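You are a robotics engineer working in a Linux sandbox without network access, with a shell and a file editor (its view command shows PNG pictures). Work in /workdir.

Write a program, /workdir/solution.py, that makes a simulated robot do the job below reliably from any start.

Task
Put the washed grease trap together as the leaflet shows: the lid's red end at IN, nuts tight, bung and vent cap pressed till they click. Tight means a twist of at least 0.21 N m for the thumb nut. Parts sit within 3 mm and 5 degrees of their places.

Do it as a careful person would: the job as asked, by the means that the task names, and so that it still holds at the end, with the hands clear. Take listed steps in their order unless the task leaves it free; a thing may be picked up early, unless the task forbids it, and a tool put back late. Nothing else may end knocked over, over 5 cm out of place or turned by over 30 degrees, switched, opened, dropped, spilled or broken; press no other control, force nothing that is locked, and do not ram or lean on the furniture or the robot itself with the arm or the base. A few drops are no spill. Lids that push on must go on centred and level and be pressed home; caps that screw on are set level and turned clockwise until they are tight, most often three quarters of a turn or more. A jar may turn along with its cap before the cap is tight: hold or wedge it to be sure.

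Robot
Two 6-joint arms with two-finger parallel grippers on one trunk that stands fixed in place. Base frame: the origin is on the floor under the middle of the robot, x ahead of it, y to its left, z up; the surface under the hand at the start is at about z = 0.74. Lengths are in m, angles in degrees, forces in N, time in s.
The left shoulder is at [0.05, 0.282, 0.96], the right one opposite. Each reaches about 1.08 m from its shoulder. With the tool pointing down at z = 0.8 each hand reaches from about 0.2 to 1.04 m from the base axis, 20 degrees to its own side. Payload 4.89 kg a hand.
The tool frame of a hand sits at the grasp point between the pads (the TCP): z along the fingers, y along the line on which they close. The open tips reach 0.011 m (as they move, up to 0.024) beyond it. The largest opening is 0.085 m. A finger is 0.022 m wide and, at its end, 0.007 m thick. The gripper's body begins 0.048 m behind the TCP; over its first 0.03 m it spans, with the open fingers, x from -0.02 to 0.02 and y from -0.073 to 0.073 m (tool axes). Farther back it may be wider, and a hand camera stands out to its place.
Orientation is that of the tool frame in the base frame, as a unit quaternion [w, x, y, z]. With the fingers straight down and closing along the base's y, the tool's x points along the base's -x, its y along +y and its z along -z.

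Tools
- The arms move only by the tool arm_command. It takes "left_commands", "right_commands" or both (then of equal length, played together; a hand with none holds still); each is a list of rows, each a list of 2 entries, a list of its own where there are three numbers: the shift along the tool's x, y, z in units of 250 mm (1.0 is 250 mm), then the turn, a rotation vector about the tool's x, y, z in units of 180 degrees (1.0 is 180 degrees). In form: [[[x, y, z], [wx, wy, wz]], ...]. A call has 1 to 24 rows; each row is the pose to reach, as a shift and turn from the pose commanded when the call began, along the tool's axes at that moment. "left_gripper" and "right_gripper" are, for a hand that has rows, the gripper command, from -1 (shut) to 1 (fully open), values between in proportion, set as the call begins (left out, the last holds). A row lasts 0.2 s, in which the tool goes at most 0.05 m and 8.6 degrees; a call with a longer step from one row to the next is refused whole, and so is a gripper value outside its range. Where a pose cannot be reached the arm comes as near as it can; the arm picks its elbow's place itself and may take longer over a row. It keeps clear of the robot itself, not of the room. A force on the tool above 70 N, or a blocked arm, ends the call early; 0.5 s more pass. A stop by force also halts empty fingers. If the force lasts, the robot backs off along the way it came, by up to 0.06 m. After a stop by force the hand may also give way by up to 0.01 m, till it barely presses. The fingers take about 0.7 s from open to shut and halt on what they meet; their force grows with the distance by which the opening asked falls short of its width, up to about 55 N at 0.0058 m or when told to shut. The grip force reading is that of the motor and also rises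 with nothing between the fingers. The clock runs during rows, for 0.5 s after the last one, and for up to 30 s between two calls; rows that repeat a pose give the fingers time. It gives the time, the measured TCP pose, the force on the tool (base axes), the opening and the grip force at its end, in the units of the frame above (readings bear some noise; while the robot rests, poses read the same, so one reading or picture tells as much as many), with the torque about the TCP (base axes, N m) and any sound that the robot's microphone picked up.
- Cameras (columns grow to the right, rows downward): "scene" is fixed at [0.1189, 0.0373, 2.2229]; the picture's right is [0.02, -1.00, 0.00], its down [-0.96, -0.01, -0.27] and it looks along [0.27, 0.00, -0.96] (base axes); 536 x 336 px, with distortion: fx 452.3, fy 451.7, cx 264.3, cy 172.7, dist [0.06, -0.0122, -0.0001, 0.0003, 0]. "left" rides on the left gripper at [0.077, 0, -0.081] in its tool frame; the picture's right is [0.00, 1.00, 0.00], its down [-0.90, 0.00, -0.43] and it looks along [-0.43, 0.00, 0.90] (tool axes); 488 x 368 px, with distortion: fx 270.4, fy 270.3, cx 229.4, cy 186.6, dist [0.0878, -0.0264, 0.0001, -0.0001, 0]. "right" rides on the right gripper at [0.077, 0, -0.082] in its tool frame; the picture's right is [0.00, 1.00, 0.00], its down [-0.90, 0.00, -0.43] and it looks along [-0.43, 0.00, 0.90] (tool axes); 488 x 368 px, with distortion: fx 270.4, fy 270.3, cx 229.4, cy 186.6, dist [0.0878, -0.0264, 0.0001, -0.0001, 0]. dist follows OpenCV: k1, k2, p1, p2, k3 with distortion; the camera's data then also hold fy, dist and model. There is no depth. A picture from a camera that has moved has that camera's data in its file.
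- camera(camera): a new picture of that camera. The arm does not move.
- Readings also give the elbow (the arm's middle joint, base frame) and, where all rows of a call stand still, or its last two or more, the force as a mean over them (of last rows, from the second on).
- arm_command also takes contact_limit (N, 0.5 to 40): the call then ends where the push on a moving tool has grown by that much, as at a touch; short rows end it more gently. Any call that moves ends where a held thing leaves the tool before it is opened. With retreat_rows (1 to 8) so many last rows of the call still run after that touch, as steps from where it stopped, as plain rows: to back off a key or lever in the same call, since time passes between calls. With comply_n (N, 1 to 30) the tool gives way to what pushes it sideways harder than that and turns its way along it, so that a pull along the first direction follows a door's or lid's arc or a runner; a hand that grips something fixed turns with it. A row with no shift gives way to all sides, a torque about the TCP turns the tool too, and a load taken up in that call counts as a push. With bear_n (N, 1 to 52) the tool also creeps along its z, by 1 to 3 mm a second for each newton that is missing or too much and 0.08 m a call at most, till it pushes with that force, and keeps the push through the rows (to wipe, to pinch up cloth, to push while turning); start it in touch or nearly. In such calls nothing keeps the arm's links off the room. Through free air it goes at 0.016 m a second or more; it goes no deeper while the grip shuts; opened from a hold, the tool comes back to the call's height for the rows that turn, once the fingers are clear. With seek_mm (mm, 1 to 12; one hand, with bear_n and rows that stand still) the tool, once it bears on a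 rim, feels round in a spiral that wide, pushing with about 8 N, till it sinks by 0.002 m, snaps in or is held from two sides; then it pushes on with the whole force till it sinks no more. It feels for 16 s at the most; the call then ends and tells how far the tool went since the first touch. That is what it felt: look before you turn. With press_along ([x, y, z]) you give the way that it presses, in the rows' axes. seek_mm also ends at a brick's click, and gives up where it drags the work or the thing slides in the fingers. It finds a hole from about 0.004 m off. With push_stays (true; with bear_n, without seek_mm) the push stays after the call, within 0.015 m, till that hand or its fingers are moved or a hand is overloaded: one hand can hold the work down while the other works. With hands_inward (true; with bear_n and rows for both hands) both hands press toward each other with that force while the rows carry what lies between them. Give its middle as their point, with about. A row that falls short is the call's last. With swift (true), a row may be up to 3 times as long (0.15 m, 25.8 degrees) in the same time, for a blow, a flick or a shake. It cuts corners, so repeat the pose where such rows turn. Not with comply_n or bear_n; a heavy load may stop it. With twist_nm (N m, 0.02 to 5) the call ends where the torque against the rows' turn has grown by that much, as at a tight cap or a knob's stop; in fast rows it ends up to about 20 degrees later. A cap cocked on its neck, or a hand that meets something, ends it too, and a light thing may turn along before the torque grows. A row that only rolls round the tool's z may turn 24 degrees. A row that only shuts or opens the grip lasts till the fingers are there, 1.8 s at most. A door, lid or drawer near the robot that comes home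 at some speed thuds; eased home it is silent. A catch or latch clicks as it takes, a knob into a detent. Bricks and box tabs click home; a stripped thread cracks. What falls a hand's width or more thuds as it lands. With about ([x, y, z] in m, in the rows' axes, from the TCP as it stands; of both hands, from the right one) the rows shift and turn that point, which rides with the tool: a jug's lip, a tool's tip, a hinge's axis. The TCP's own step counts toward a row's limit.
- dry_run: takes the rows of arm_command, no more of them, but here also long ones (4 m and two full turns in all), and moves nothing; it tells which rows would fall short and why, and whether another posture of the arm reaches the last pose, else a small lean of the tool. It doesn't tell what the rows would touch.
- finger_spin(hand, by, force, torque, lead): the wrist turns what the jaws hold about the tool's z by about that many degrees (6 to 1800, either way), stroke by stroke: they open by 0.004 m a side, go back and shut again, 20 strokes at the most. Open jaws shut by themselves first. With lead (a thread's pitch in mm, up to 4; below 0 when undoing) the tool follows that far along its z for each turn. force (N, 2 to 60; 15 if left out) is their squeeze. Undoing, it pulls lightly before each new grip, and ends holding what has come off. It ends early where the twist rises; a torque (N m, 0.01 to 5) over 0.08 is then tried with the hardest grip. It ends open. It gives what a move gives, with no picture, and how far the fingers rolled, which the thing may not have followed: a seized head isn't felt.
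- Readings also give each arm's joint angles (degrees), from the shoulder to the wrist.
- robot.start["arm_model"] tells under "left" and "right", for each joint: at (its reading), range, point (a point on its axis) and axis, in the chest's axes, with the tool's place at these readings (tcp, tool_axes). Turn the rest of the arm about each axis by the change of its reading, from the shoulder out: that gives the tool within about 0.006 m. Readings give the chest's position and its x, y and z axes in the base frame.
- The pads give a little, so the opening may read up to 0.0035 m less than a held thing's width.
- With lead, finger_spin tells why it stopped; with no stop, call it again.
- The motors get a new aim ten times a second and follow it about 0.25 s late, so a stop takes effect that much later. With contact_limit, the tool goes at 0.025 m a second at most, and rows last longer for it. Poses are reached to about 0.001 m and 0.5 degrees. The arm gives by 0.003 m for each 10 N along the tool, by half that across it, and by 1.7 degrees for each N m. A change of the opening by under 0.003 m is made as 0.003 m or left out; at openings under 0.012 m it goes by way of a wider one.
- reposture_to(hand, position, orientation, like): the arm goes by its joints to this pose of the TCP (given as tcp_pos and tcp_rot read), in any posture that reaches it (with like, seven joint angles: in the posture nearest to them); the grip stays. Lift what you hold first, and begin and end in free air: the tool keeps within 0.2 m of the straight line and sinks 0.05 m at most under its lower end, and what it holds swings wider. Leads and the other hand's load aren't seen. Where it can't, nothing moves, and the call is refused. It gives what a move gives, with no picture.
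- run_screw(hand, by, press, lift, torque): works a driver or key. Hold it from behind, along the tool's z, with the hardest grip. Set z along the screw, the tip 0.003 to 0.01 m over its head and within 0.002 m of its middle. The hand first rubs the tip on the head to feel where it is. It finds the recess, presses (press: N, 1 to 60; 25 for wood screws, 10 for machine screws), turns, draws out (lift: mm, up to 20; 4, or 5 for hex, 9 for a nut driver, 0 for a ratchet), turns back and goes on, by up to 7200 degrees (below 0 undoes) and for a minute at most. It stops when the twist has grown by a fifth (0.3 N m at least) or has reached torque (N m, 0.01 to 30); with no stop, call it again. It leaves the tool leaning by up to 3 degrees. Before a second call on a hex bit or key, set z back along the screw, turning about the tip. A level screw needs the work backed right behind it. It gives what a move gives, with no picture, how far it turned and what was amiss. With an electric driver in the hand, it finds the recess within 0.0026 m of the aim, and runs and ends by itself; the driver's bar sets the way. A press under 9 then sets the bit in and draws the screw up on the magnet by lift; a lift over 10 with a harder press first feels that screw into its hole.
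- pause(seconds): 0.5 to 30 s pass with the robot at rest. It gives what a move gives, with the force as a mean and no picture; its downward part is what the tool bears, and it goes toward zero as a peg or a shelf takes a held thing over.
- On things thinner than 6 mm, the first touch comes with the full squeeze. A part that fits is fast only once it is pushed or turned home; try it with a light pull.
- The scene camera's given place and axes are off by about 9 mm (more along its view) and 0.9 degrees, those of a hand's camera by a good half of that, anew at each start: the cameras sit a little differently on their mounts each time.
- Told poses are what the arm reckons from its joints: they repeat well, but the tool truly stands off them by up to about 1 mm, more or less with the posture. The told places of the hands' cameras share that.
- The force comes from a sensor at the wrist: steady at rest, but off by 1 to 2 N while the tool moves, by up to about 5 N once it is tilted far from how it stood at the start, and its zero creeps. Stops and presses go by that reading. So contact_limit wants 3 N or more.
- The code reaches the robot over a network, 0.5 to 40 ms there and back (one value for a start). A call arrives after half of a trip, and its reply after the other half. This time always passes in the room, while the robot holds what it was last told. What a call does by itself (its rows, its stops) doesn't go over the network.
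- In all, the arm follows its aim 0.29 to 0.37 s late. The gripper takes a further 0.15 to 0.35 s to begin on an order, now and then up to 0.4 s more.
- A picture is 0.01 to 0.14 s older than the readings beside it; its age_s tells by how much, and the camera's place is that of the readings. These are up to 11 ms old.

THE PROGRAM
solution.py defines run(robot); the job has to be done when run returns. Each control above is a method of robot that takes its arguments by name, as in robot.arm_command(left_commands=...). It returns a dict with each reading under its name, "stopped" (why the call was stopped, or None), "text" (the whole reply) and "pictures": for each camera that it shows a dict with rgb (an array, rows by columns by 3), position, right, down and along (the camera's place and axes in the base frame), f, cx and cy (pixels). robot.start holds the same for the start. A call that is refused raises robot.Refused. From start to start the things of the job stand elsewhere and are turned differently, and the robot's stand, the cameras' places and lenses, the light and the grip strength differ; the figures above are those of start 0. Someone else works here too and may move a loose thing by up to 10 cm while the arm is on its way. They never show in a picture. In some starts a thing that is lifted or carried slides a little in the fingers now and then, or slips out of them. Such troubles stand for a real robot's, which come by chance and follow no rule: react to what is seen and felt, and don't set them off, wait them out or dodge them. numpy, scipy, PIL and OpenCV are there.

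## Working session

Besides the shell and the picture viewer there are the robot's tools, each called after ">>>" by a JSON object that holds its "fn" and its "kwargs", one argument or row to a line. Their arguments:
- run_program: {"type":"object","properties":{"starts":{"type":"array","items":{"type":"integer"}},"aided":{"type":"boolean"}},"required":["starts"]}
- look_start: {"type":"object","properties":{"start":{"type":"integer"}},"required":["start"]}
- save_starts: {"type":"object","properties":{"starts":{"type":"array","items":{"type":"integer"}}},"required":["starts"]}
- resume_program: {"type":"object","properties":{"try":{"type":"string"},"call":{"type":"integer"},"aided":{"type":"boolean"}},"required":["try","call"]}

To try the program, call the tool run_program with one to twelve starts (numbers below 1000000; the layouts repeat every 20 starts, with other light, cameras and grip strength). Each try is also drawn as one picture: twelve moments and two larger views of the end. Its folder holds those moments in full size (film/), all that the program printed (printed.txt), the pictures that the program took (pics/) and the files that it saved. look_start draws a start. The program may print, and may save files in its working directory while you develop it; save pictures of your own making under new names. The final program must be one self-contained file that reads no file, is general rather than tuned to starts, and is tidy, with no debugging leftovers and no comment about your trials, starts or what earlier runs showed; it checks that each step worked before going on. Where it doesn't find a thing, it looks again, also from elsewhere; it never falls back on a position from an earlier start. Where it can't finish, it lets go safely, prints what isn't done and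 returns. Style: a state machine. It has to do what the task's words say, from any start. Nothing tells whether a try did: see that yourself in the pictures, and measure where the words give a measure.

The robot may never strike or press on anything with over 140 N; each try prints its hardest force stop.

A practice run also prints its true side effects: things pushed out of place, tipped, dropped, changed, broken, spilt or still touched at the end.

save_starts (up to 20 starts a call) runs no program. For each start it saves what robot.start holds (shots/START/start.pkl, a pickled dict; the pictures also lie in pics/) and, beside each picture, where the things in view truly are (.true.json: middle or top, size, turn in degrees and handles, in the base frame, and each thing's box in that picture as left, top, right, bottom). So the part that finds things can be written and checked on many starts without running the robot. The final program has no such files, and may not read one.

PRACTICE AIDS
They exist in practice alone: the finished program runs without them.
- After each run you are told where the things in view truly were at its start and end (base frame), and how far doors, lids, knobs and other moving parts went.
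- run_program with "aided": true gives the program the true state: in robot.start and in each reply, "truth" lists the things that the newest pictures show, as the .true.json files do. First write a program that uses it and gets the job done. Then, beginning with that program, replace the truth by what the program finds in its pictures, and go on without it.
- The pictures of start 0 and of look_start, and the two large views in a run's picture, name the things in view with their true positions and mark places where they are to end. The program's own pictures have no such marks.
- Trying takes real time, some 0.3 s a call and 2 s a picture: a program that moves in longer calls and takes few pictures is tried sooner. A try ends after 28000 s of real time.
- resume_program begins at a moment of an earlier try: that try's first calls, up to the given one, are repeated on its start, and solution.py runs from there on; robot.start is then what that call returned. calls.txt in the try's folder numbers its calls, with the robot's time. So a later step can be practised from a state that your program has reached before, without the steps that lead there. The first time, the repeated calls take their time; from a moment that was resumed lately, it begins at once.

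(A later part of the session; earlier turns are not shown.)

```bash
cd /workdir && cat src/40_search.py src/50_arm.py
```

```text
# ---------------------------------------------------------------------------------------------
# Searching pictures for parts
# ---------------------------------------------------------------------------------------------

WORK_AREA = np.array([[0.16, -0.50], [0.95, 0.78]])


def ramp(value, low, high):
    return np.clip((value - low) / (high - low), 0.0, 1.0)


def tone_pictures(view):
    """How far each pixel has each of the tones that stencils ask for, judged against the table's colour."""
    colour = log_colour(view.light)
    sample = colour[view.free > 0][::7]
    blueness = sample[:, 2] - sample[:, 0]
    r, g, b = np.moveaxis(colour - np.median(sample[blueness > 0.6 * np.percentile(blueness, 90)], axis=0), -1, 0)
    red, yellow = ramp(r - g, 0.5, 0.75), ramp(1.5 * g - b - 0.5 * r, 0.25, 0.6)
    grey = ramp(r - b, 0.1, 0.22) * (1.0 - red) * (1.0 - yellow)
    whiteness = np.minimum(r, b + 0.3)
    thin = cv2.morphologyEx(whiteness, cv2.MORPH_TOPHAT, cv2.getStructuringElement(cv2.MORPH_ELLIPSE, (9, 9)))
    return {"red": red, "yellow": yellow, "blue": ramp(b - r, 0.15, 0.35), "grey": grey,
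            "table": ramp(-np.abs(r - b), -0.2, -0.12),
            "dark": ramp(-g, 0.15, 0.45) * ramp(r - b, 0.0, 0.15), "light": grey * ramp(r, 0.3, 0.55),
            "ridge": cv2.dilate(ramp(thin, 0.06, 0.2), np.ones((2, 2), np.uint8))}


class Search:
    """Slides stencils over a part of the table, on which the views' tones are laid out by height."""

    def __init__(self, views, area=WORK_AREA, pixel=0.003):
        self.views, self.pixel = views, pixel
        self.tones = [tone_pictures(view) for view in views]
        self.x, self.y = np.meshgrid(*(np.arange(low, high, pixel) for low, high in area.T), indexing="ij")
        self.layers = {}

    def layer(self, tone, z):
        if (tone, z) not in self.layers:
            points = np.stack([self.x, self.y, np.full_like(self.x, z)], axis=-1)
            total, count = np.zeros(self.x.shape, np.float32), np.zeros(self.x.shape, np.float32)
            for view, tones in zip(self.views, self.tones):
                pixels = view.project(points)
                seen = view.open_at(pixels)
                total += seen * view.lookup(tones[tone], pixels)
                count += seen
            self.layers[tone, z] = total / np.maximum(count, 1.0)
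        return self.layers[tone, z]

    def places(self, kind, least, count=6, level=None, turn=3.0):
        """The best places for this kind of part, as (score, frame), the best first."""
        level = TABLE + kind.foot if level is None else level
        rows, columns = self.x.shape
        pad = int(0.25 / self.pixel)
        layers = [np.pad(self.layer(tone, round(level + points[0, 2], 4)), pad) for tone, _, points in kind.stencil]
        best, best_yaw = np.zeros((rows, columns), np.float32), np.zeros((rows, columns))
        for yaw in np.arange(0.0, max(kind.period, turn), turn):
            score = np.zeros_like(best)
            for layer, (_, weight, points) in zip(layers, kind.stencil):
                shifts = np.round((points @ rot("z", yaw).T)[:, :2] / self.pixel).astype(int) + pad
                score += weight / len(shifts) * sum(layer[i:i + rows, j:j + columns] for i, j in shifts)
            best_yaw[score > best] = yaw
            best = np.maximum(best, score)
        found = []
        while len(found) < count and best.max() > least:
            cell = np.unravel_index(best.argmax(), best.shape)
            frame = Frame.upright((self.x[cell], self.y[cell], level), best_yaw[cell])
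            found.append((float(best[cell]), frame))
            local = frame.local(np.stack([self.x, self.y, self.x], axis=-1))
            best[(np.abs(local[..., :2]) < np.array(kind.size[:2]) + 0.012).all(axis=-1)] = 0.0
        return found

    def blobs(self, kind, level, count=8):
        """Places where something has the colour and about the size of a small round part."""
        radius = kind.size[0]
        blob = replace(kind, stencil=disc_stencil(kind.body.tone, radius, 0.8 * radius))
        return [frame for _, frame in self.places(blob, 0.25, count, level)]

    @property
    def bare(self):
        return self.layer("table", TABLE) > 0.7

    def left_end(self):
        """How far to the left the table reaches."""
        return float(self.y[0, self.bare.mean(axis=0) > 0.15].max(initial=0.0))

    def clear_spots(self, far_end, count=6):
        """The places with the most bare table around them, up to this distance ahead of the robot."""
        room = ndimage.distance_transform_edt(np.pad(self.bare, 1))[1:-1, 1:-1] * self.pixel * (self.x < far_end)
        spots = []
        while len(spots) < count and room.max() > 0.04:
            cell = np.unravel_index(room.argmax(), room.shape)
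            spots.append((float(room[cell]), Frame((self.x[cell], self.y[cell], TABLE))))
            room[np.hypot(self.x - self.x[cell], self.y - self.y[cell]) < 0.09] = 0.0
        return spots


def how_it_lies(views, kind, place):
    """The best fit of a small round part in any of its ways to rest near this place, and its tilt."""
    options = []
    for tilt in kind.body.tilts:
        shape, lies = functools.partial(kind.body.outline, tilt), tilt % 180.0 > 0.0
        for heading in np.arange(0.0, 360.0, 30.0 if lies else 360.0):
            options.append((fit(views, shape, Frame.upright(place.p, heading),
                                leeway(0.006, 0.006, yaw=15.0 * lies), (9, 6, 4, 3, 2, 2)), tilt))
    return max(options, key=lambda option: option[0].count * (2.0 * option[0].score - 1.0))


def settle_on(views, kind, frame, reaches=(8, 5, 3, 2, 2)):
    """Fits a part that stands level, from a place that is right to some millimetres."""
    return fit(views, kind.outline, frame, leeway(0.006, 0.006, yaw=2.0 if kind.period else 0.0), reaches)


# ---------------------------------------------------------------------------------------------
# Arms
# ---------------------------------------------------------------------------------------------

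FULL_OPEN = 0.085
ROW_SHIFT, ROW_TURN, ROWS_PER_CALL = 0.045, 8.0, 24
STIFFNESS = 2500.0
PARKING = {"left": tool_at((0.33, 0.33, 1.47), pitch=15.0), "right": tool_at((0.33, -0.33, 1.47), pitch=15.0)}


class Setback(Exception):
    """A step did not go as planned; the state machine decides how to go on."""


class Lost(Setback):
    """The part is neither in the fingers nor at its seat."""


class Chain:
    """The kinematics of one arm, to judge reach before moving."""

    def __init__(self, model, chest):
        used = [i for i, (low, high) in enumerate(model["range"]) if high > low]
        self.rest = np.array(model["at"])[used]
        self.range = np.array(model["range"])[used]
        self.points = chest(np.array(model["point"])[used])
        self.axes = unit(np.array(model["axis"])[used]) @ chest.R.T
        self.tool = chest @ Frame(model["tcp"], np.array(model["tool_axes"]).T)
        self.base = self.points[0]
        self.offset = float((self.tool.p - self.base) @ self.axes[1])
        self.wrist_length = float((self.tool.p - self.points[4]) @ self.tool.R[:, 2])
        self.rest_heading = self.heading(self.tool)

    def heading(self, tool):
        """The direction in which the arm points from its base when the tool stands so."""
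        dx, dy = (tool.p - self.wrist_length * tool.R[:, 2] - self.base)[:2]
        side = np.clip(self.offset / max(np.hypot(dx, dy), 1e-6), -1.0, 1.0)
        return float(np.degrees(np.arctan2(dy, dx) - np.arcsin(side)))

    def forward(self, joints):
        turns = Rotation.from_rotvec(self.axes * np.radians(joints - self.rest)[:, None]).as_matrix()
        link, points, axes = Frame(), [], []
        for turn, point, axis in zip(turns, self.points, self.axes):
            points.append(link(point))
            axes.append(link.R @ axis)
            link = link @ Frame(point - turn @ point, turn)
        return link @ self.tool, np.array(points), np.array(axes)

    def solve(self, tool):
        """Joint angles for this tool frame in the arm's usual posture, or None."""
        joints = self.rest.copy()
        swing = self.heading(tool) - self.rest_heading
        joints[0] += swing * np.sign(self.axes[0, 2])
        joints[5] += wrap(tool_angles(tool)[0] - tool_angles(self.tool)[0] - swing) * np.sign(self.axes[5, 2])
        for _ in range(25):
            now, points, axes = self.forward(joints)
            error = np.r_[tool.p - now.p, Rotation.from_matrix(tool.R @ now.R.T).as_rotvec()]
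            if np.abs(error).max() < 5e-4:
                joints[5] = wrap(joints[5])
                return joints
            jacobian = np.vstack([np.cross(axes, now.p - points).T, axes.T])
            step = np.linalg.solve(jacobian.T @ jacobian + 1e-5 * np.eye(6), jacobian.T @ error)
            joints += np.degrees(step) * min(1.0, 0.5 / np.abs(step).max())
            joints[2] = max(joints[2], self.range[2, 0])
        return None

    def margin(self, tool):
        """How many degrees the nearest joint is from its end or from a stretched or aligned posture."""
        joints = self.solve(tool)
        if joints is None:
            return -1.0
        to_end = np.minimum(joints - self.range[:, 0], self.range[:, 1] - joints)
        to_end[2] = min(to_end[2], joints[2] - 12.0)
        to_end[4] = min(joints[4] - 25.0, 155.0 - joints[4])
        return float(to_end.min())


class Arm:
    """One arm with its gripper and camera. `tool` is the pose that it was last told to hold."""

    def __init__(self, robot, name, chest):
        self.robot, self.name = robot, name
        self.chain = Chain(robot.start["arm_model"][name], chest)
        self.reading = robot.start
        self.tool = self.measured
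        self.camera_in_tool = self.tool.inv() @ View.told_place(robot.start["pictures"][name])
        self.mount = np.zeros(6)
        self.sounds = ""
        self.holding = False

    @property
    def measured(self):
        w, x, y, z = self.reading[f"{self.name}_tcp_rot"]
        return Frame(self.reading[f"{self.name}_tcp_pos"], Rotation.from_quat([x, y, z, w]).as_matrix())

    @property
    def width(self):
        return self.reading[f"{self.name}_width"]

    @property
    def load(self):
        """The force on the tool and the torque about the TCP."""
        return np.array([self.reading[f"{self.name}_contact_force"], self.reading[f"{self.name}_wrist_torque"]])

    def take_in(self, reading):
        self.reading = reading
        self.sounds += f" {reading.get('heard', '')}"

    def path(self, start, goal, step=ROW_SHIFT, turn=ROW_TURN):
        """Poses along a straight line that turn the way the wrist has room for."""
        ends = []
        for tool in (start, goal):
            angles = tool_angles(tool)
            heading = self.chain.heading(tool)
            angles[0] = heading + wrap(angles[0] - heading)
            ends.append(angles)
        change = ends[1] - ends[0]
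        if abs(wrap(change[0])) < 3.0:
            change[0] = wrap(change[0])
        count = int(np.ceil(max(np.linalg.norm(goal.p - start.p) / step, np.linalg.norm(change) / turn, 1.0)))
        return [tool_at(start.p + (goal.p - start.p) * k / count, *(ends[0] + change * k / count))
                for k in range(1, count + 1)]

    def route(self, goals, step=ROW_SHIFT, turn=ROW_TURN):
        poses = [self.tool]
        for goal in goals:
            poses += self.path(poses[-1], goal, step, turn)
        return poses[1:]

    def rows(self, poses):
        steps = [self.tool.inv() @ pose for pose in poses]
        return [[(step.p / 0.25).tolist(), (Rotation.from_matrix(step.R).as_rotvec() / np.pi).tolist()]
                for step in steps]

    def follow(self, poses, opening=None, lag=0.012, **options):
        """Plays the poses, and tells whether the touch asked for ended them.

        An arm that lags, or that only loses touch with what its finger tips pressed, goes on once.
        """
        if opening is not None:
            options[f"{self.name}_gripper"] = float(np.clip(2.0 * opening / FULL_OPEN - 1.0, -1.0, 1.0))
            self.holding = False
        resumed = False
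        while poses:
            part, poses = poses[:ROWS_PER_CALL], poses[ROWS_PER_CALL:]
            self.take_in(self.robot.arm_command(**{f"{self.name}_commands": self.rows(part)}, **options))
            stop = self.reading["stopped"] or ""
            misses = [np.linalg.norm(self.measured.p - pose.p) for pose in part]
            if not stop and misses[-1] < lag:
                self.tool = part[-1]
                continue
            self.tool = self.measured
            if "as much as was asked" in stop:
                return True
            if "left the tool" in stop and self.holding:
                raise Lost("it slipped out of the fingers")
            if resumed or np.linalg.norm(self.load[0]) > 12.0 or stop and "left the tool" not in stop:
                raise Setback(stop or f"the {self.name} arm fell short of its aim")
            nearest = int(np.argmin(misses))
            poses, resumed = self.route([part[nearest]]) + part[nearest + 1:] + poses, True
        return False

    def move(self, *goals, step=ROW_SHIFT, turn=ROW_TURN, opening=None):
        self.follow(self.route(goals, step, turn), opening)

    def reach(self, *goals, within=0.002, step=ROW_SHIFT, turn=ROW_TURN, opening=None):
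        """Moves, comes to rest and makes up for what is missing to the last goal."""
        goal = goals[-1]
        self.follow(self.route(goals, step, turn) + [goal] * 2, opening)
        for _ in range(3):
            if self.distance_to(goal) < within:
                return
            self.tool = self.measured
            self.follow(self.route([goal]) + [goal] * 2)
        if self.distance_to(goal) > 0.006:
            raise Setback(f"the {self.name} arm can't hold the pose")

    def distance_to(self, goal):
        miss = goal.inv() @ self.measured
        return max(np.linalg.norm(miss.p), 0.15 * Rotation.from_matrix(miss.R).magnitude())

    def feel_down(self, z, limit, step=ROW_SHIFT):
        """Goes straight down to this height of the TCP; tells whether a touch ended it earlier."""
        return self.follow(self.route([self.tool.at_height(z)], step), contact_limit=limit)

    def descend(self, z):
        """Goes down through what should be free air, and stops if it is not."""
        if self.tool.p[2] > z + 0.002 and self.feel_down(z, 6.0) and self.feel_down(z, 6.0):
            raise Setback("the hand met something on its way down")

    def press(self, force, free, lowest):
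        """Pushes straight down until the load is `force` over `free`, a catch snaps or the TCP is low enough.

        It goes by short steps, and gives way to the side load that the arm's own give builds up.
        """
        for _ in range(36):
            load = (self.load - free)[0]
            side = np.sign(load[:2]) * np.maximum(np.abs(load[:2]) - 1.5, 0.0)
            if load[2] > force - 0.5 and not (force > 20.0 and side.any()):
                return
            if self.measured.p[2] < lowest or "snap" in self.sounds:
                return
            down = np.clip((force - load[2]) / STIFFNESS, 0.0004 if force > load[2] else 0.0, 0.003)
            self.follow([self.tool.shifted((*np.clip(0.4 * side / STIFFNESS, -0.001, 0.001), -down))] * 2, lag=np.inf)

    def back_off(self, gap):
        """Takes the push off what the hand bears on, and rises this far over it."""
        self.move(self.tool.at_height(self.measured.p[2] + gap), step=0.02)

    def set_fingers(self, opening):
        self.follow([self.tool], opening)

    def grasp(self):
        self.set_fingers(0.0)
        self.holding = True

    def rise(self, z, **options):
        if self.tool.p[2] < z:
            self.move(self.tool.at_height(z), **options)

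    def spin(self, degrees, torque, lead):
        self.take_in(self.robot.finger_spin(hand=self.name, by=degrees, torque=torque, lead=lead))
        self.tool, self.holding = self.measured, False
        return self.reading["stopped"]

    def can_follow(self, goals):
        """Asks the robot whether the way through these poses is within reach and clear of itself."""
        poses = self.route(goals, 0.2, 60.0)[:ROWS_PER_CALL]
        answer = self.robot.dry_run(**{f"{self.name}_commands": self.rows(poses)})
        return not any("fall short" in key for key in answer)

    def look(self):
        """A picture from where the hand stands still."""
        picture = self.robot.camera(camera=self.name)["pictures"][self.name]
        return View(picture, self.mount, View.told_place(picture) @ self.camera_in_tool.inv(), self.width)

    def viewpoint(self, target, distance, yaw, pitch=0.0):
        """A tool pose within reach from which the camera sees the target clear of the fingers, or None."""
        sight = rot("y", -13.0)[:, 2]
        heading = self.chain.heading(tool_at(target))
        for lean in range(0, 50, 10):
            tool = tool_at((0.0, 0.0, 0.0), heading + yaw, pitch)
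            tool = tool.shifted(-tool(CAMERA_IN_TOOL.p + sight * (distance + 0.002 * lean)))
            tool = Frame(target, rot("z", heading) @ rot("y", -lean) @ rot("z", -heading)) @ tool
            if self.chain.margin(tool) > 8.0:
                return tool
        return None
```

```bash
cd /workdir && cat src/60_plan.py; sed -n 1,260p src/70_job.py
```

```text
# ---------------------------------------------------------------------------------------------
# Choosing a hand and a grip
# ---------------------------------------------------------------------------------------------

PITCHES = (0.0, 10.0, -10.0, 20.0, -20.0, 30.0, -30.0, 40.0, -40.0)
HOVER = 0.07


@dataclass(eq=False)
class Thing:
    kind: Kind
    frame: Frame
    tilt: float = 0.0           # of a fallen part's top towards the frame's x

    def corners(self):
        half_x, half_y, height = self.kind.size
        return self.frame(box_corners((-half_x, half_x), (-half_y, half_y), (0.0, height)))

    def blocks(self):
        """Boxes that make up the thing, as (middle, half size) in its own frame."""
        half_x, half_y, height = self.kind.size
        if self.kind is LID:
            return [((0.0, 0.0, 0.0), (half_x, half_y, 0.001)), ((0.0, 0.0, height / 2.0), (0.055, 0.008, height / 2.0))]
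        if self.kind is not TANK:
            return [((0.0, 0.0, height / 2.0), (half_x, half_y, height / 2.0))]
        blocks = [((-0.155, 0.0, 0.065), (0.015, 0.02, 0.065)), ((0.155, 0.0, 0.02), (0.015, 0.02, 0.02))]
        for side in (1.0, -1.0):
            blocks += [((side * 0.139, 0.0, 0.07), (0.002, 0.086, 0.07)), ((0.0, side * 0.084, 0.07), (0.141, 0.002, 0.07)),
                       ((side * 0.146, 0.0, 0.139), (0.009, 0.103, 0.004)), ((0.0, side * 0.0925, 0.139), (0.155, 0.0105, 0.004))]
        return blocks

    def gap(self, points):
        """The least distance of the points from this thing."""
        local = self.frame.local(points)
        if not self.kind.period:
            local = np.stack([np.hypot(local[:, 0], local[:, 1]), np.zeros(len(local)), local[:, 2]], axis=1)
        return min(float(np.linalg.norm(np.maximum(np.abs(local - middle) - half, 0.0), axis=1).min())
                   for middle, half in self.blocks())

    def covers(self, point, margin=0.0):
        return bool((np.abs(self.frame.local(point)[:2]) < np.array(self.kind.size[:2]) + margin).all())


@functools.cache
def gripper_points(opening):
    """Points on the fingers, the gripper's body, the wrist and the camera, in the tool frame."""
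    bodies = finger_hulls(opening) + [box_corners((-0.056, -0.031), (-0.018, 0.018), (-0.125, -0.085)),
                                      box_corners((0.03, 0.1), (-0.025, 0.025), (-0.12, -0.084))]
    shares = np.linspace(0.0, 1.0, 6)[:, None]
    points = [a + (b - a) * shares for body in bodies for a, b in itertools.combinations(body, 2)]
    points += [circle((0.0, 0.0, -z), 0.04 if z < 0.16 else 0.05, count=24).points for z in np.arange(0.103, 0.3, 0.01)]
    points = np.vstack(points)
    return points[np.unique(np.round(points / 0.004), axis=0, return_index=True)[1]]


def carry_height(kind):
    """The TCP's height at which a held part passes over the studs or the lid; the wide lid clears the leaflet."""
    return TABLE + kind.grip_height + {LID: 0.29, NUT: 0.22, BUNG: 0.22, CAP: 0.22, PIPE: 0.21, HOOD: 0.21}.get(kind, 0.18)


def strain(arm, kind, tool, opening, others):
    """How awkward it is to come down to this tool frame from above; infinite where it can't be done."""
    points = tool(gripper_points(opening))
    near = [thing for thing in others if np.linalg.norm((thing.frame.p - tool.p)[:2]) < 0.3 + max(thing.kind.size[:2])]
    gap = min([thing.gap(points + rise * UP) for thing in near for rise in (0.0, 0.015, 0.03, 0.06, 0.1)], default=1.0)
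    if gap < 0.004 or points[:, 2].min() < TABLE + 0.0015:
        return np.inf
    margin = min(arm.chain.margin(tool), arm.chain.margin(tool.at_height(max(carry_height(kind), tool.p[2]))))
    if margin < 4.0:
        return np.inf
    twist = abs(wrap(tool_angles(tool)[0] - arm.chain.heading(tool)))
    return twist / 20.0 + 0.7 * max(18.0 - margin, 0.0) + 1500.0 * max(0.012 - gap, 0.0)


def grip_on(thing, yaw, pitch):
    return tool_at(thing.frame((0.0, 0.0, thing.kind.grip_height)), yaw, pitch)


def turns_of(kind):
    """The turns about its upright axis under which a part counts as the same."""
    return np.arange(0.0, 360.0, kind.period or 15.0)


def best_release(arm, kind, held, seat, others):
    """The least strain and the part's frame for putting the held part at its seat."""
    frames = [seat @ Frame.upright((0.0, 0.0, 0.0), turn) for turn in turns_of(kind)]
    costs = [strain(arm, kind, frame @ held.inv(), kind.release_opening, others) for frame in frames]
    return min(costs), frames[int(np.argmin(costs))]


@dataclass
class Plan:
    cost: float
    arm: Arm
    yaw: float
    pitch: float
    release: Frame              # the part's frame at its seat
    way: list                   # the tool's poses where it takes the part and where it lets go


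def plans(arm, thing, seat, others):
    """The ways in which this arm can take a thing and put it at its seat, with as little pitch as is useful."""
    kind, found = thing.kind, []
    yaws = thing.frame.yaw + kind.grip_turn + np.arange(0.0, 360.0, 180.0 if kind.period else 15.0)
    far = np.linalg.norm((thing.frame.p - arm.chain.base)[:2])
    for pitch in PITCHES:
        if any(plan.cost < 0.8 * abs(pitch) + 4.0 * far for plan in found):
            break
        grips = sorted((strain(arm, kind, grip_on(thing, yaw, pitch), kind.opening, others), yaw) for yaw in yaws)
        for cost, yaw in grips[:2 if kind.period else 1]:
            if np.isfinite(cost):
                upright = thing.frame if kind.period else Frame.upright(thing.frame.p, yaw)
                held = grip_on(thing, yaw, pitch).inv() @ upright
                more, release = best_release(arm, kind, held, seat, others)
                way = [grip_on(thing, yaw, pitch), release @ held.inv()]
                found.append(Plan(cost + more + 0.8 * abs(pitch) + 4.0 * far, arm, yaw, pitch, release, way))
    return [plan for plan in found if np.isfinite(plan.cost)]


def clamp(kind, tilt, new_tilt, pitch):
    """Tool frames that hold a small round part at both of its tilts with the pads clear of the ground, or None."""
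    before, after = kind.body.lying(tilt), kind.body.lying(new_tilt)
    turn, (_, low, high), tip = after @ before.inv(), kind.body.barrels[0], finger_tip(kind.grip_width)
    tool = tool_at((0.0, 0.0, 0.0), 0.0, pitch)
    band = before(np.linspace(low, high, 10)[:, None] * UP)
    places = band.mean(axis=0) + box_corners(np.arange(-0.03, 0.03, 5e-4), (0.0,), np.arange(0.0, 0.03, 5e-4))
    corners = places[:, None] + tool([(-0.011, 0.0, tip), (0.011, 0.0, tip)])
    clear = np.minimum(corners[..., 2], turn(corners)[..., 2]).min(axis=1) > 0.002
    on_pad = tool.local(band - places[:, None]) - (0.0, 0.0, tip - 0.016)
    covered = (np.abs(on_pad) < (0.0105, 1.0, 0.0155)).all(axis=-1).mean(axis=1) * (high - low)
    best = np.argmax(clear * (1.0 + covered - np.linalg.norm(on_pad.mean(axis=1), axis=-1)))
    if not clear[best] or covered[best] < 0.004:
        return None
    return tool.shifted(places[best]), turn @ tool.shifted(places[best])


def turnings(arms, thing, new_tilt, spots, others):
    """Ways to set a small round part down at a clear spot with a new tilt: the arm, its two poses and the spot."""
    def cost(arm, tool, opening):
        heading = rot("z", arm.chain.heading(tool))[:, 0]
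        return strain(arm, kind, tool, opening, others) - 12.0 * tool.R[:, 2] @ heading

    kind, takes = thing.kind, []
    for side, pitch in itertools.product((1.0, -1.0), np.arange(-60.0, 50.0, 10.0)):
        new_pitch = pitch + side * (thing.tilt - new_tilt)
        tools = clamp(kind, side * thing.tilt, side * new_tilt, pitch) if -65.0 < new_pitch < 45.0 else None
        yaws = (90.0 - 90.0 * side,) if thing.tilt % 180.0 else np.arange(0.0, 360.0, 30.0)
        for arm, yaw in itertools.product(arms, yaws) if tools else ():
            take = thing.frame @ Frame.upright((0.0, 0.0, 0.0), yaw) @ tools[0]
            lean = max(abs(pitch + 10.0), abs(new_pitch + 10.0))
            takes.append((cost(arm, take, kind.opening) + 0.3 * lean, arm, take, tools[1]))
    for _, arm, take, put in sorted((take for take in takes if np.isfinite(take[0])), key=lambda take: take[0])[:12]:
        stands = [(room, Frame.upright(spot.p, yaw)) for room, spot in spots for yaw in np.arange(0.0, 360.0, 30.0)]
        costs = [cost(arm, stand @ put, kind.opening) - 200.0 * min(room, 0.09) + 30.0 * np.linalg.norm(stand.p - others[0].frame.p)
                 for room, stand in stands]
        if np.isfinite(min(costs, default=np.inf)):
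            stand = stands[int(np.argmin(costs))][1]
            yield arm, take, stand @ put, stand


def fingertip(pitch, opening):
    """The point of the tool that touches a level top first."""
    return np.array([0.011 * np.sign(pitch), 0.0, finger_tip(opening)])


def touches(arms, kind, point, opening, yaws, others, pitches=PITCHES, offset=fingertip):
    """Arms and tool frames that bring the fingers to a point from above, the easiest first."""
    options = []
    for rank, arm in enumerate(arms):
        least = np.inf
        for pitch in pitches:
            if least < 0.8 * abs(pitch):
                break
            tools = [tool_at(point, yaw, pitch) @ Frame(-offset(pitch, opening)) for yaw in yaws]
            costs = [strain(arm, kind, tool, opening, others) + 0.8 * abs(pitch) for tool in tools]
            options += [(costs[k] + 10.0 * rank, arm, tools[k]) for k in np.argsort(costs)[:2] if np.isfinite(costs[k])]
            least = min(least, *costs)
    return [(arm, tool) for _, arm, tool in sorted(options, key=lambda option: option[0])]


# ---------------------------------------------------------------------------------------------
# The job
# ---------------------------------------------------------------------------------------------

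@dataclass(frozen=True)
class Step:
    """One part and its seat. Heights are those of the part's foot in the tank's frame."""
    label: str
    kind: Kind
    seat: tuple
    entry: float                # where a part that is off the mark meets the rim
    inside: float               # once it is this low, it has found its way in
    top: float                  # the height of its top when it is home
    press: float = 0.0          # the most force that it may need to go home
    clicks: bool = False
    press_opening: float = 0.0
    lead_in: float = 0.0        # how far towards OUT it enters, clear of the end wall


STEPS = (
    Step("standpipe on the outlet stub", PIPE, (0.095, 0.0, 0.034), 0.0553, 0.0528, 0.098, 50.0, press_opening=0.029),
    Step("hood on the standpipe", HOOD, (0.095, 0.0, 0.058), 0.098, 0.085, 0.106),
    Step("weir in the middle slot", WEIR, (0.0, 0.0, 0.004), RIM_TOP, 0.11, 0.134),
    Step("baffle in the slot towards OUT", BAFFLE, (0.045, 0.0, 0.004), RIM_TOP, 0.11, 0.134),
    Step("baffle in the slot towards IN", BAFFLE, (-0.045, 0.0, 0.004), RIM_TOP, 0.11, 0.134),
    Step("basket on its ledges", BASKET, (-0.0998, 0.0, 0.040), RIM_TOP, 0.11, 0.1345, lead_in=0.004),
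    Step("lid with its red end at IN", LID, (0.0, 0.0, LID_SEAT), STUD_TOP, 0.151, 0.1895),
    *(Step(f"thumb nut {n} tight", NUT, (x, y, 0.151), STUD_TOP, 0.1545, 0.161) for n, (x, y) in enumerate(STUDS, 1)),
    Step("bung clicked in", BUNG, (-0.1, 0.0, 0.138), 0.1445, 0.1415, 0.159, 50.0, True, 0.02),
    Step("vent cap clicked on", CAP, (0.1, 0.0, 0.145), 0.161, 0.155, 0.170, 50.0, True),
)
NUT_PITCH_MM, NUT_TORQUE = 1.0, 0.3
HEIGHT_TOLERANCE = 0.0027
TRAVEL = 1.0
MOST_SETBACKS, MOST_LEADS, MOST_TURNS = 8, 4, 8
SURVEY_POSTS = {"left": (((-0.09, 0.1, 0.59), 0.0), ((-0.19, 0.1, 0.62), -15.0)),
                "right": (((-0.19, -0.32, 0.62), -15.0), ((-0.09, -0.32, 0.59), 0.0))}
SURVEY_SHIFTS = ((0.0, 0.0, 0.0), (-0.02, 0.1, 0.0), (-0.02, -0.1, 0.0), (0.1, 0.0, -0.03))
SLIDES = (0.0, 0.005, 0.01, 0.015)
HEADROOM = 0.02
SEATED = {HOOD: 0.012, WEIR: 0.018, BAFFLE: 0.018, BASKET: 0.012, LID: 0.005}
PROBE_PATTERN = [np.zeros(3)] + [radius * rot("z", angle)[:, 0] for radius, angles in (
    (0.0014, (0, 180, 90, 270)), (0.0028, (0, 180, 45, 225, 135, 315, 90, 270)), (0.0045, (0, 180))) for angle in angles]


class State(enum.Enum):
    FIND_TANK = enum.auto()
    NEXT_STEP = enum.auto()
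    SURVEY = enum.auto()
    EXAMINE = enum.auto()
    TURN_OVER = enum.auto()
    APPROACH = enum.auto()
    GRIP = enum.auto()
    CARRY = enum.auto()
    INSERT = enum.auto()
    TIGHTEN = enum.auto()
    CHECK = enum.auto()
    RECOVER = enum.auto()
    INSPECT = enum.auto()
    PUT_BACK = enum.auto()
    WITHDRAW = enum.auto()
    END = enum.auto()


class Job:
    """The state machine. Each state is the method of the same name and returns the next state."""

    def __init__(self, robot):
        chest = Frame(robot.start["chest position"], np.array(robot.start["chest axes"]).T)
        self.robot = robot
        self.arms = [Arm(robot, hand, chest) for hand in HANDS]
        self.tank = None            # the tank, once it is found
        self.loose = []             # the parts that wait on the table, as last seen
        self.leads = []             # places where a part that has gone astray may lie
        self.spots = []             # places where there is room to set a part down
        self.bounds = []            # the wall and the leaflet, which a low or leaning hand must keep off
        self.todo = list(STEPS)
        self.thing = None           # the part in work
        self.plan = None
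        self.bad_plans = []         # those that have failed in this step
        self.held = None            # the part's frame in the tool's, while it is in the hand
        self.target = None          # its frame in the tank's when it is home
        self.taken_at = None        # the tool frame at which it was picked off the table
        self.placed = False         # whether it has been let go at its seat
        self.excess = 0.0           # how far it then stood too high
        self.clicked = False
        self.setbacks = 0
        self.turns = 0
        self.surveys = 0
        self.failed_state = None

    def run(self):
        state = State.FIND_TANK
        while state is not State.END:
            try:
                state = getattr(self, state.name.lower())()
            except (Setback, self.robot.Refused) as setback:
                print(f"{self.step.label if self.todo else 'at the end'}: {setback}")
                state = self.after_setback(state, setback)
        for step in self.todo:
            print(f"not done: {step.label}")
        if not self.todo:
            print("the grease trap is put together")

    def after_setback(self, state, setback):
        self.setbacks += 1
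        if isinstance(setback, Lost):
            self.held, self.placed = None, False
        elif self.plan and not self.placed and "not where" not in str(setback):
            self.bad_plans.append(self.plan)
        if state is State.WITHDRAW:
            return State.END
        if state not in (State.RECOVER, State.PUT_BACK):
            self.failed_state = state
        return State.RECOVER if self.setbacks <= MOST_SETBACKS + 2 else State.WITHDRAW

    @property
    def step(self):
        return self.todo[0]

    @property
    def seat(self):
        return self.tank.frame @ Frame(self.step.seat)

    @property
    def lid_is_on(self):
        return all(step.kind is not LID for step in self.todo)

    def obstacles(self, but=None):
        on_top = ([Thing(LID, self.tank.frame.raised(LID_SEAT))] if self.lid_is_on
                  else [Thing(STUD, self.tank.frame @ Frame((x, y, 0.0))) for x, y in STUDS])
        return [self.tank] + on_top + [thing for thing in self.loose if thing is not but]

    def use(self, arm):
        """Makes this the working arm; the other one waits out of the way."""
        for other in self.arms:
            if other is not arm:
                self.park(other)
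        self.arm = arm
        return arm

    @staticmethod
    def park(arm):
        if np.linalg.norm(arm.tool.p - PARKING[arm.name].p) > 0.02:
            arm.rise(TRAVEL)
            arm.move(PARKING[arm.name])

    def travel(self, goal, height=TRAVEL, opening=None):
        """Takes the empty working hand over everything on the table to a pose."""
        self.arm.rise(TRAVEL)
        self.arm.reach(goal.at_height(max(height, goal.p[2])), opening=opening)
        if goal.p[2] < height:
            self.arm.descend(goal.p[2])
            self.arm.reach(goal)

    def look_from(self, tool):
        self.travel(tool, TRAVEL + 0.05, FULL_OPEN)
        return self.arm.look()

    def survey_views(self, arm):
        """Wide pictures of this arm's half of the table, from another spot each time round."""
        self.use(arm)
        middle = self.tank.frame.p if self.tank else np.array([0.61, 0.16, TABLE])
        views = []
        for post, pitch in SURVEY_POSTS[arm.name]:
            camera = middle + post + SURVEY_SHIFTS[self.surveys % len(SURVEY_SHIFTS)]
            camera[0] = np.clip(camera[0], 0.27, 0.6)
            views.append(self.look_from(tool_at(camera, 0.0, pitch) @ Frame(-CAMERA_IN_TOOL.p)))
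        return views

    def can_do(self, arm, tools, height):
        """Whether this arm can come down to each of the tool frames in turn, with the other one parked."""
        self.use(arm)
        way = [arm.tool.at_height(max(arm.tool.p[2], TRAVEL))]
        for tool in tools:
            way += [tool.at_height(height), tool, tool.at_height(height)]
        return arm.can_follow(way[:-1])

    # -- finding things ---------------------------------------------------------------------------

    def find_tank(self):
        """Finds the tank and, from its rim, how each hand's camera sits on its mount."""
        views = []
        for arm in self.arms:
            arm.mount[:] = 0.0
            wide = self.survey_views(arm)
            if not views:
                places = Search(wide, pixel=0.004).places(TANK, 0.6, 1)
                if not places:
                    self.surveys += 1
                    raise Setback("the tank is not in sight")
                frame = places[0][1]
            frame, close = self.calibrate(arm, frame, wide)
            views += wide + close
        self.tank = Thing(TANK, frame)
        self.take_stock(views)
        return State.NEXT_STEP

    def calibrate(self, arm, frame, wide):
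        tools = [arm.viewpoint(frame((0.0, 0.0, RIM_TOP)), 0.265, yaw, -5.0) for yaw in (-75.0, 0.0, 75.0)]
        close = [self.look_from(tool) for tool in tools if tool]
        slack, mount_slack = leeway(0.01, 0.01, yaw=2.0), leeway(0.006, 0.006, 0.01, 0.7, 0.7, 0.7)
        frame = fit(close + wide, gasket_outline, frame, slack, (30, 22, 16, 11, 7, 5, 3), mount_slack).frame
        ways = [frame @ Frame.upright((0.0, 0.0, 0.0), turn) for turn in (0.0, 180.0)]
        stubs = [fit(close, stub_outline, way, leeway(0.002, 0.002), (4, 3, 2)).score for way in ways]
        frame = ways[int(np.argmax(stubs))]
        frame = fit(close + wide, empty_tank_outline, frame, slack, (4, 3, 2, 2), mount_slack).frame
        agreement = [fit([view], gasket_outline, frame, leeway(1e-4, 1e-4), (2,)).score for view in close]
        if len(close) < 2 or min(agreement) < 0.6 or max(stubs) < min(stubs) + 0.25:
            self.surveys += 1
            raise Setback("the pictures of the tank do not agree")
        return frame, close

    def still_needed(self, kind):
        return sum(step.kind is kind for step in self.todo)

    def take_stock(self, views):
        """Replaces the list of loose parts by what these views show."""
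        for view in views:
            view.hide(self.tank.frame(box_corners((-0.155, 0.155), (-0.103, 0.103), (0.135, 0.15))))
            view.hide(self.tank.frame(box_corners((-0.14, 0.14), (-0.085, 0.085), (0.0, 0.14))))
        search = Search(views)
        self.loose = []
        for kind in (LID, BASKET, RACK, BUNG, HOOD, PIPE, NUT, CAP):
            found = []
            for score, frame in search.places(kind, 0.25, 8 if not kind.period else 2, turn=5.0):
                if any(thing.covers(frame.p, 0.01 * (thing.kind in (TANK, RACK))) for thing in [self.tank] + self.loose):
                    continue
                if kind.outline:
                    fits = sorted((settle_on([view], kind, frame, (4, 3, 2)) for view in views),
                                  key=lambda result: result.score * (result.count > 30))
                    score, frame = score * np.mean([result.score for result in fits[-2:]]), fits[-1].frame
                found.append((score, frame))
            found.sort(key=lambda candidate: -candidate[0])
            wanted = 1 if kind is RACK else self.still_needed(kind)
            self.loose += [Thing(kind, frame) for score, frame in found[:wanted] if score > 0.3]
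        self.spots = search.clear_spots(self.tank.frame.p[0] + 0.08)
        self.bounds = [Thing(WALL, Frame((self.tank.frame.p[0], search.left_end() - 0.03, TABLE))),
                       Thing(LEAFLET, Frame(self.tank.frame.p + (0.2, 0.0, 0.0)))]
        if self.still_needed(BAFFLE):
            self.find_plates()
        return search

    def find_plates(self):
        """Looks at the rack from two sides, so that the weir's low shoulders tell it from the baffles."""
        rack = next((thing for thing in self.loose if thing.kind is RACK), None)
        if rack is None:
            return
        target = rack.frame((0.0, 0.0, 0.11))
        arm = self.use(min(self.arms, key=lambda arm: np.linalg.norm(target - arm.chain.base) - 0.15 * (arm is self.arm)))
        swing = 15.0 * (self.surveys % 3 - 1) if self.surveys else 0.0
        tools = [arm.viewpoint(target, 0.27, yaw + swing) for yaw in (-50.0, 50.0)]
        views = [self.look_from(tool) for tool in tools if tool]
        search = Search(views, target[:2] + [[-0.16], [0.16]], 0.0015)
        for kind in (BAFFLE, WEIR):
            fits = [settle_on(views, kind, frame, (4, 3, 2)) for _, frame in search.places(kind, 0.6, 4, turn=1.5)]
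            fits.sort(key=lambda result: -result.score)
            self.loose += [Thing(kind, result.frame) for result in fits[:self.still_needed(kind)] if result.score > 0.7]
        plates = [thing.frame.p[:2] for thing in self.loose if thing.kind in (WEIR, BAFFLE)]
```

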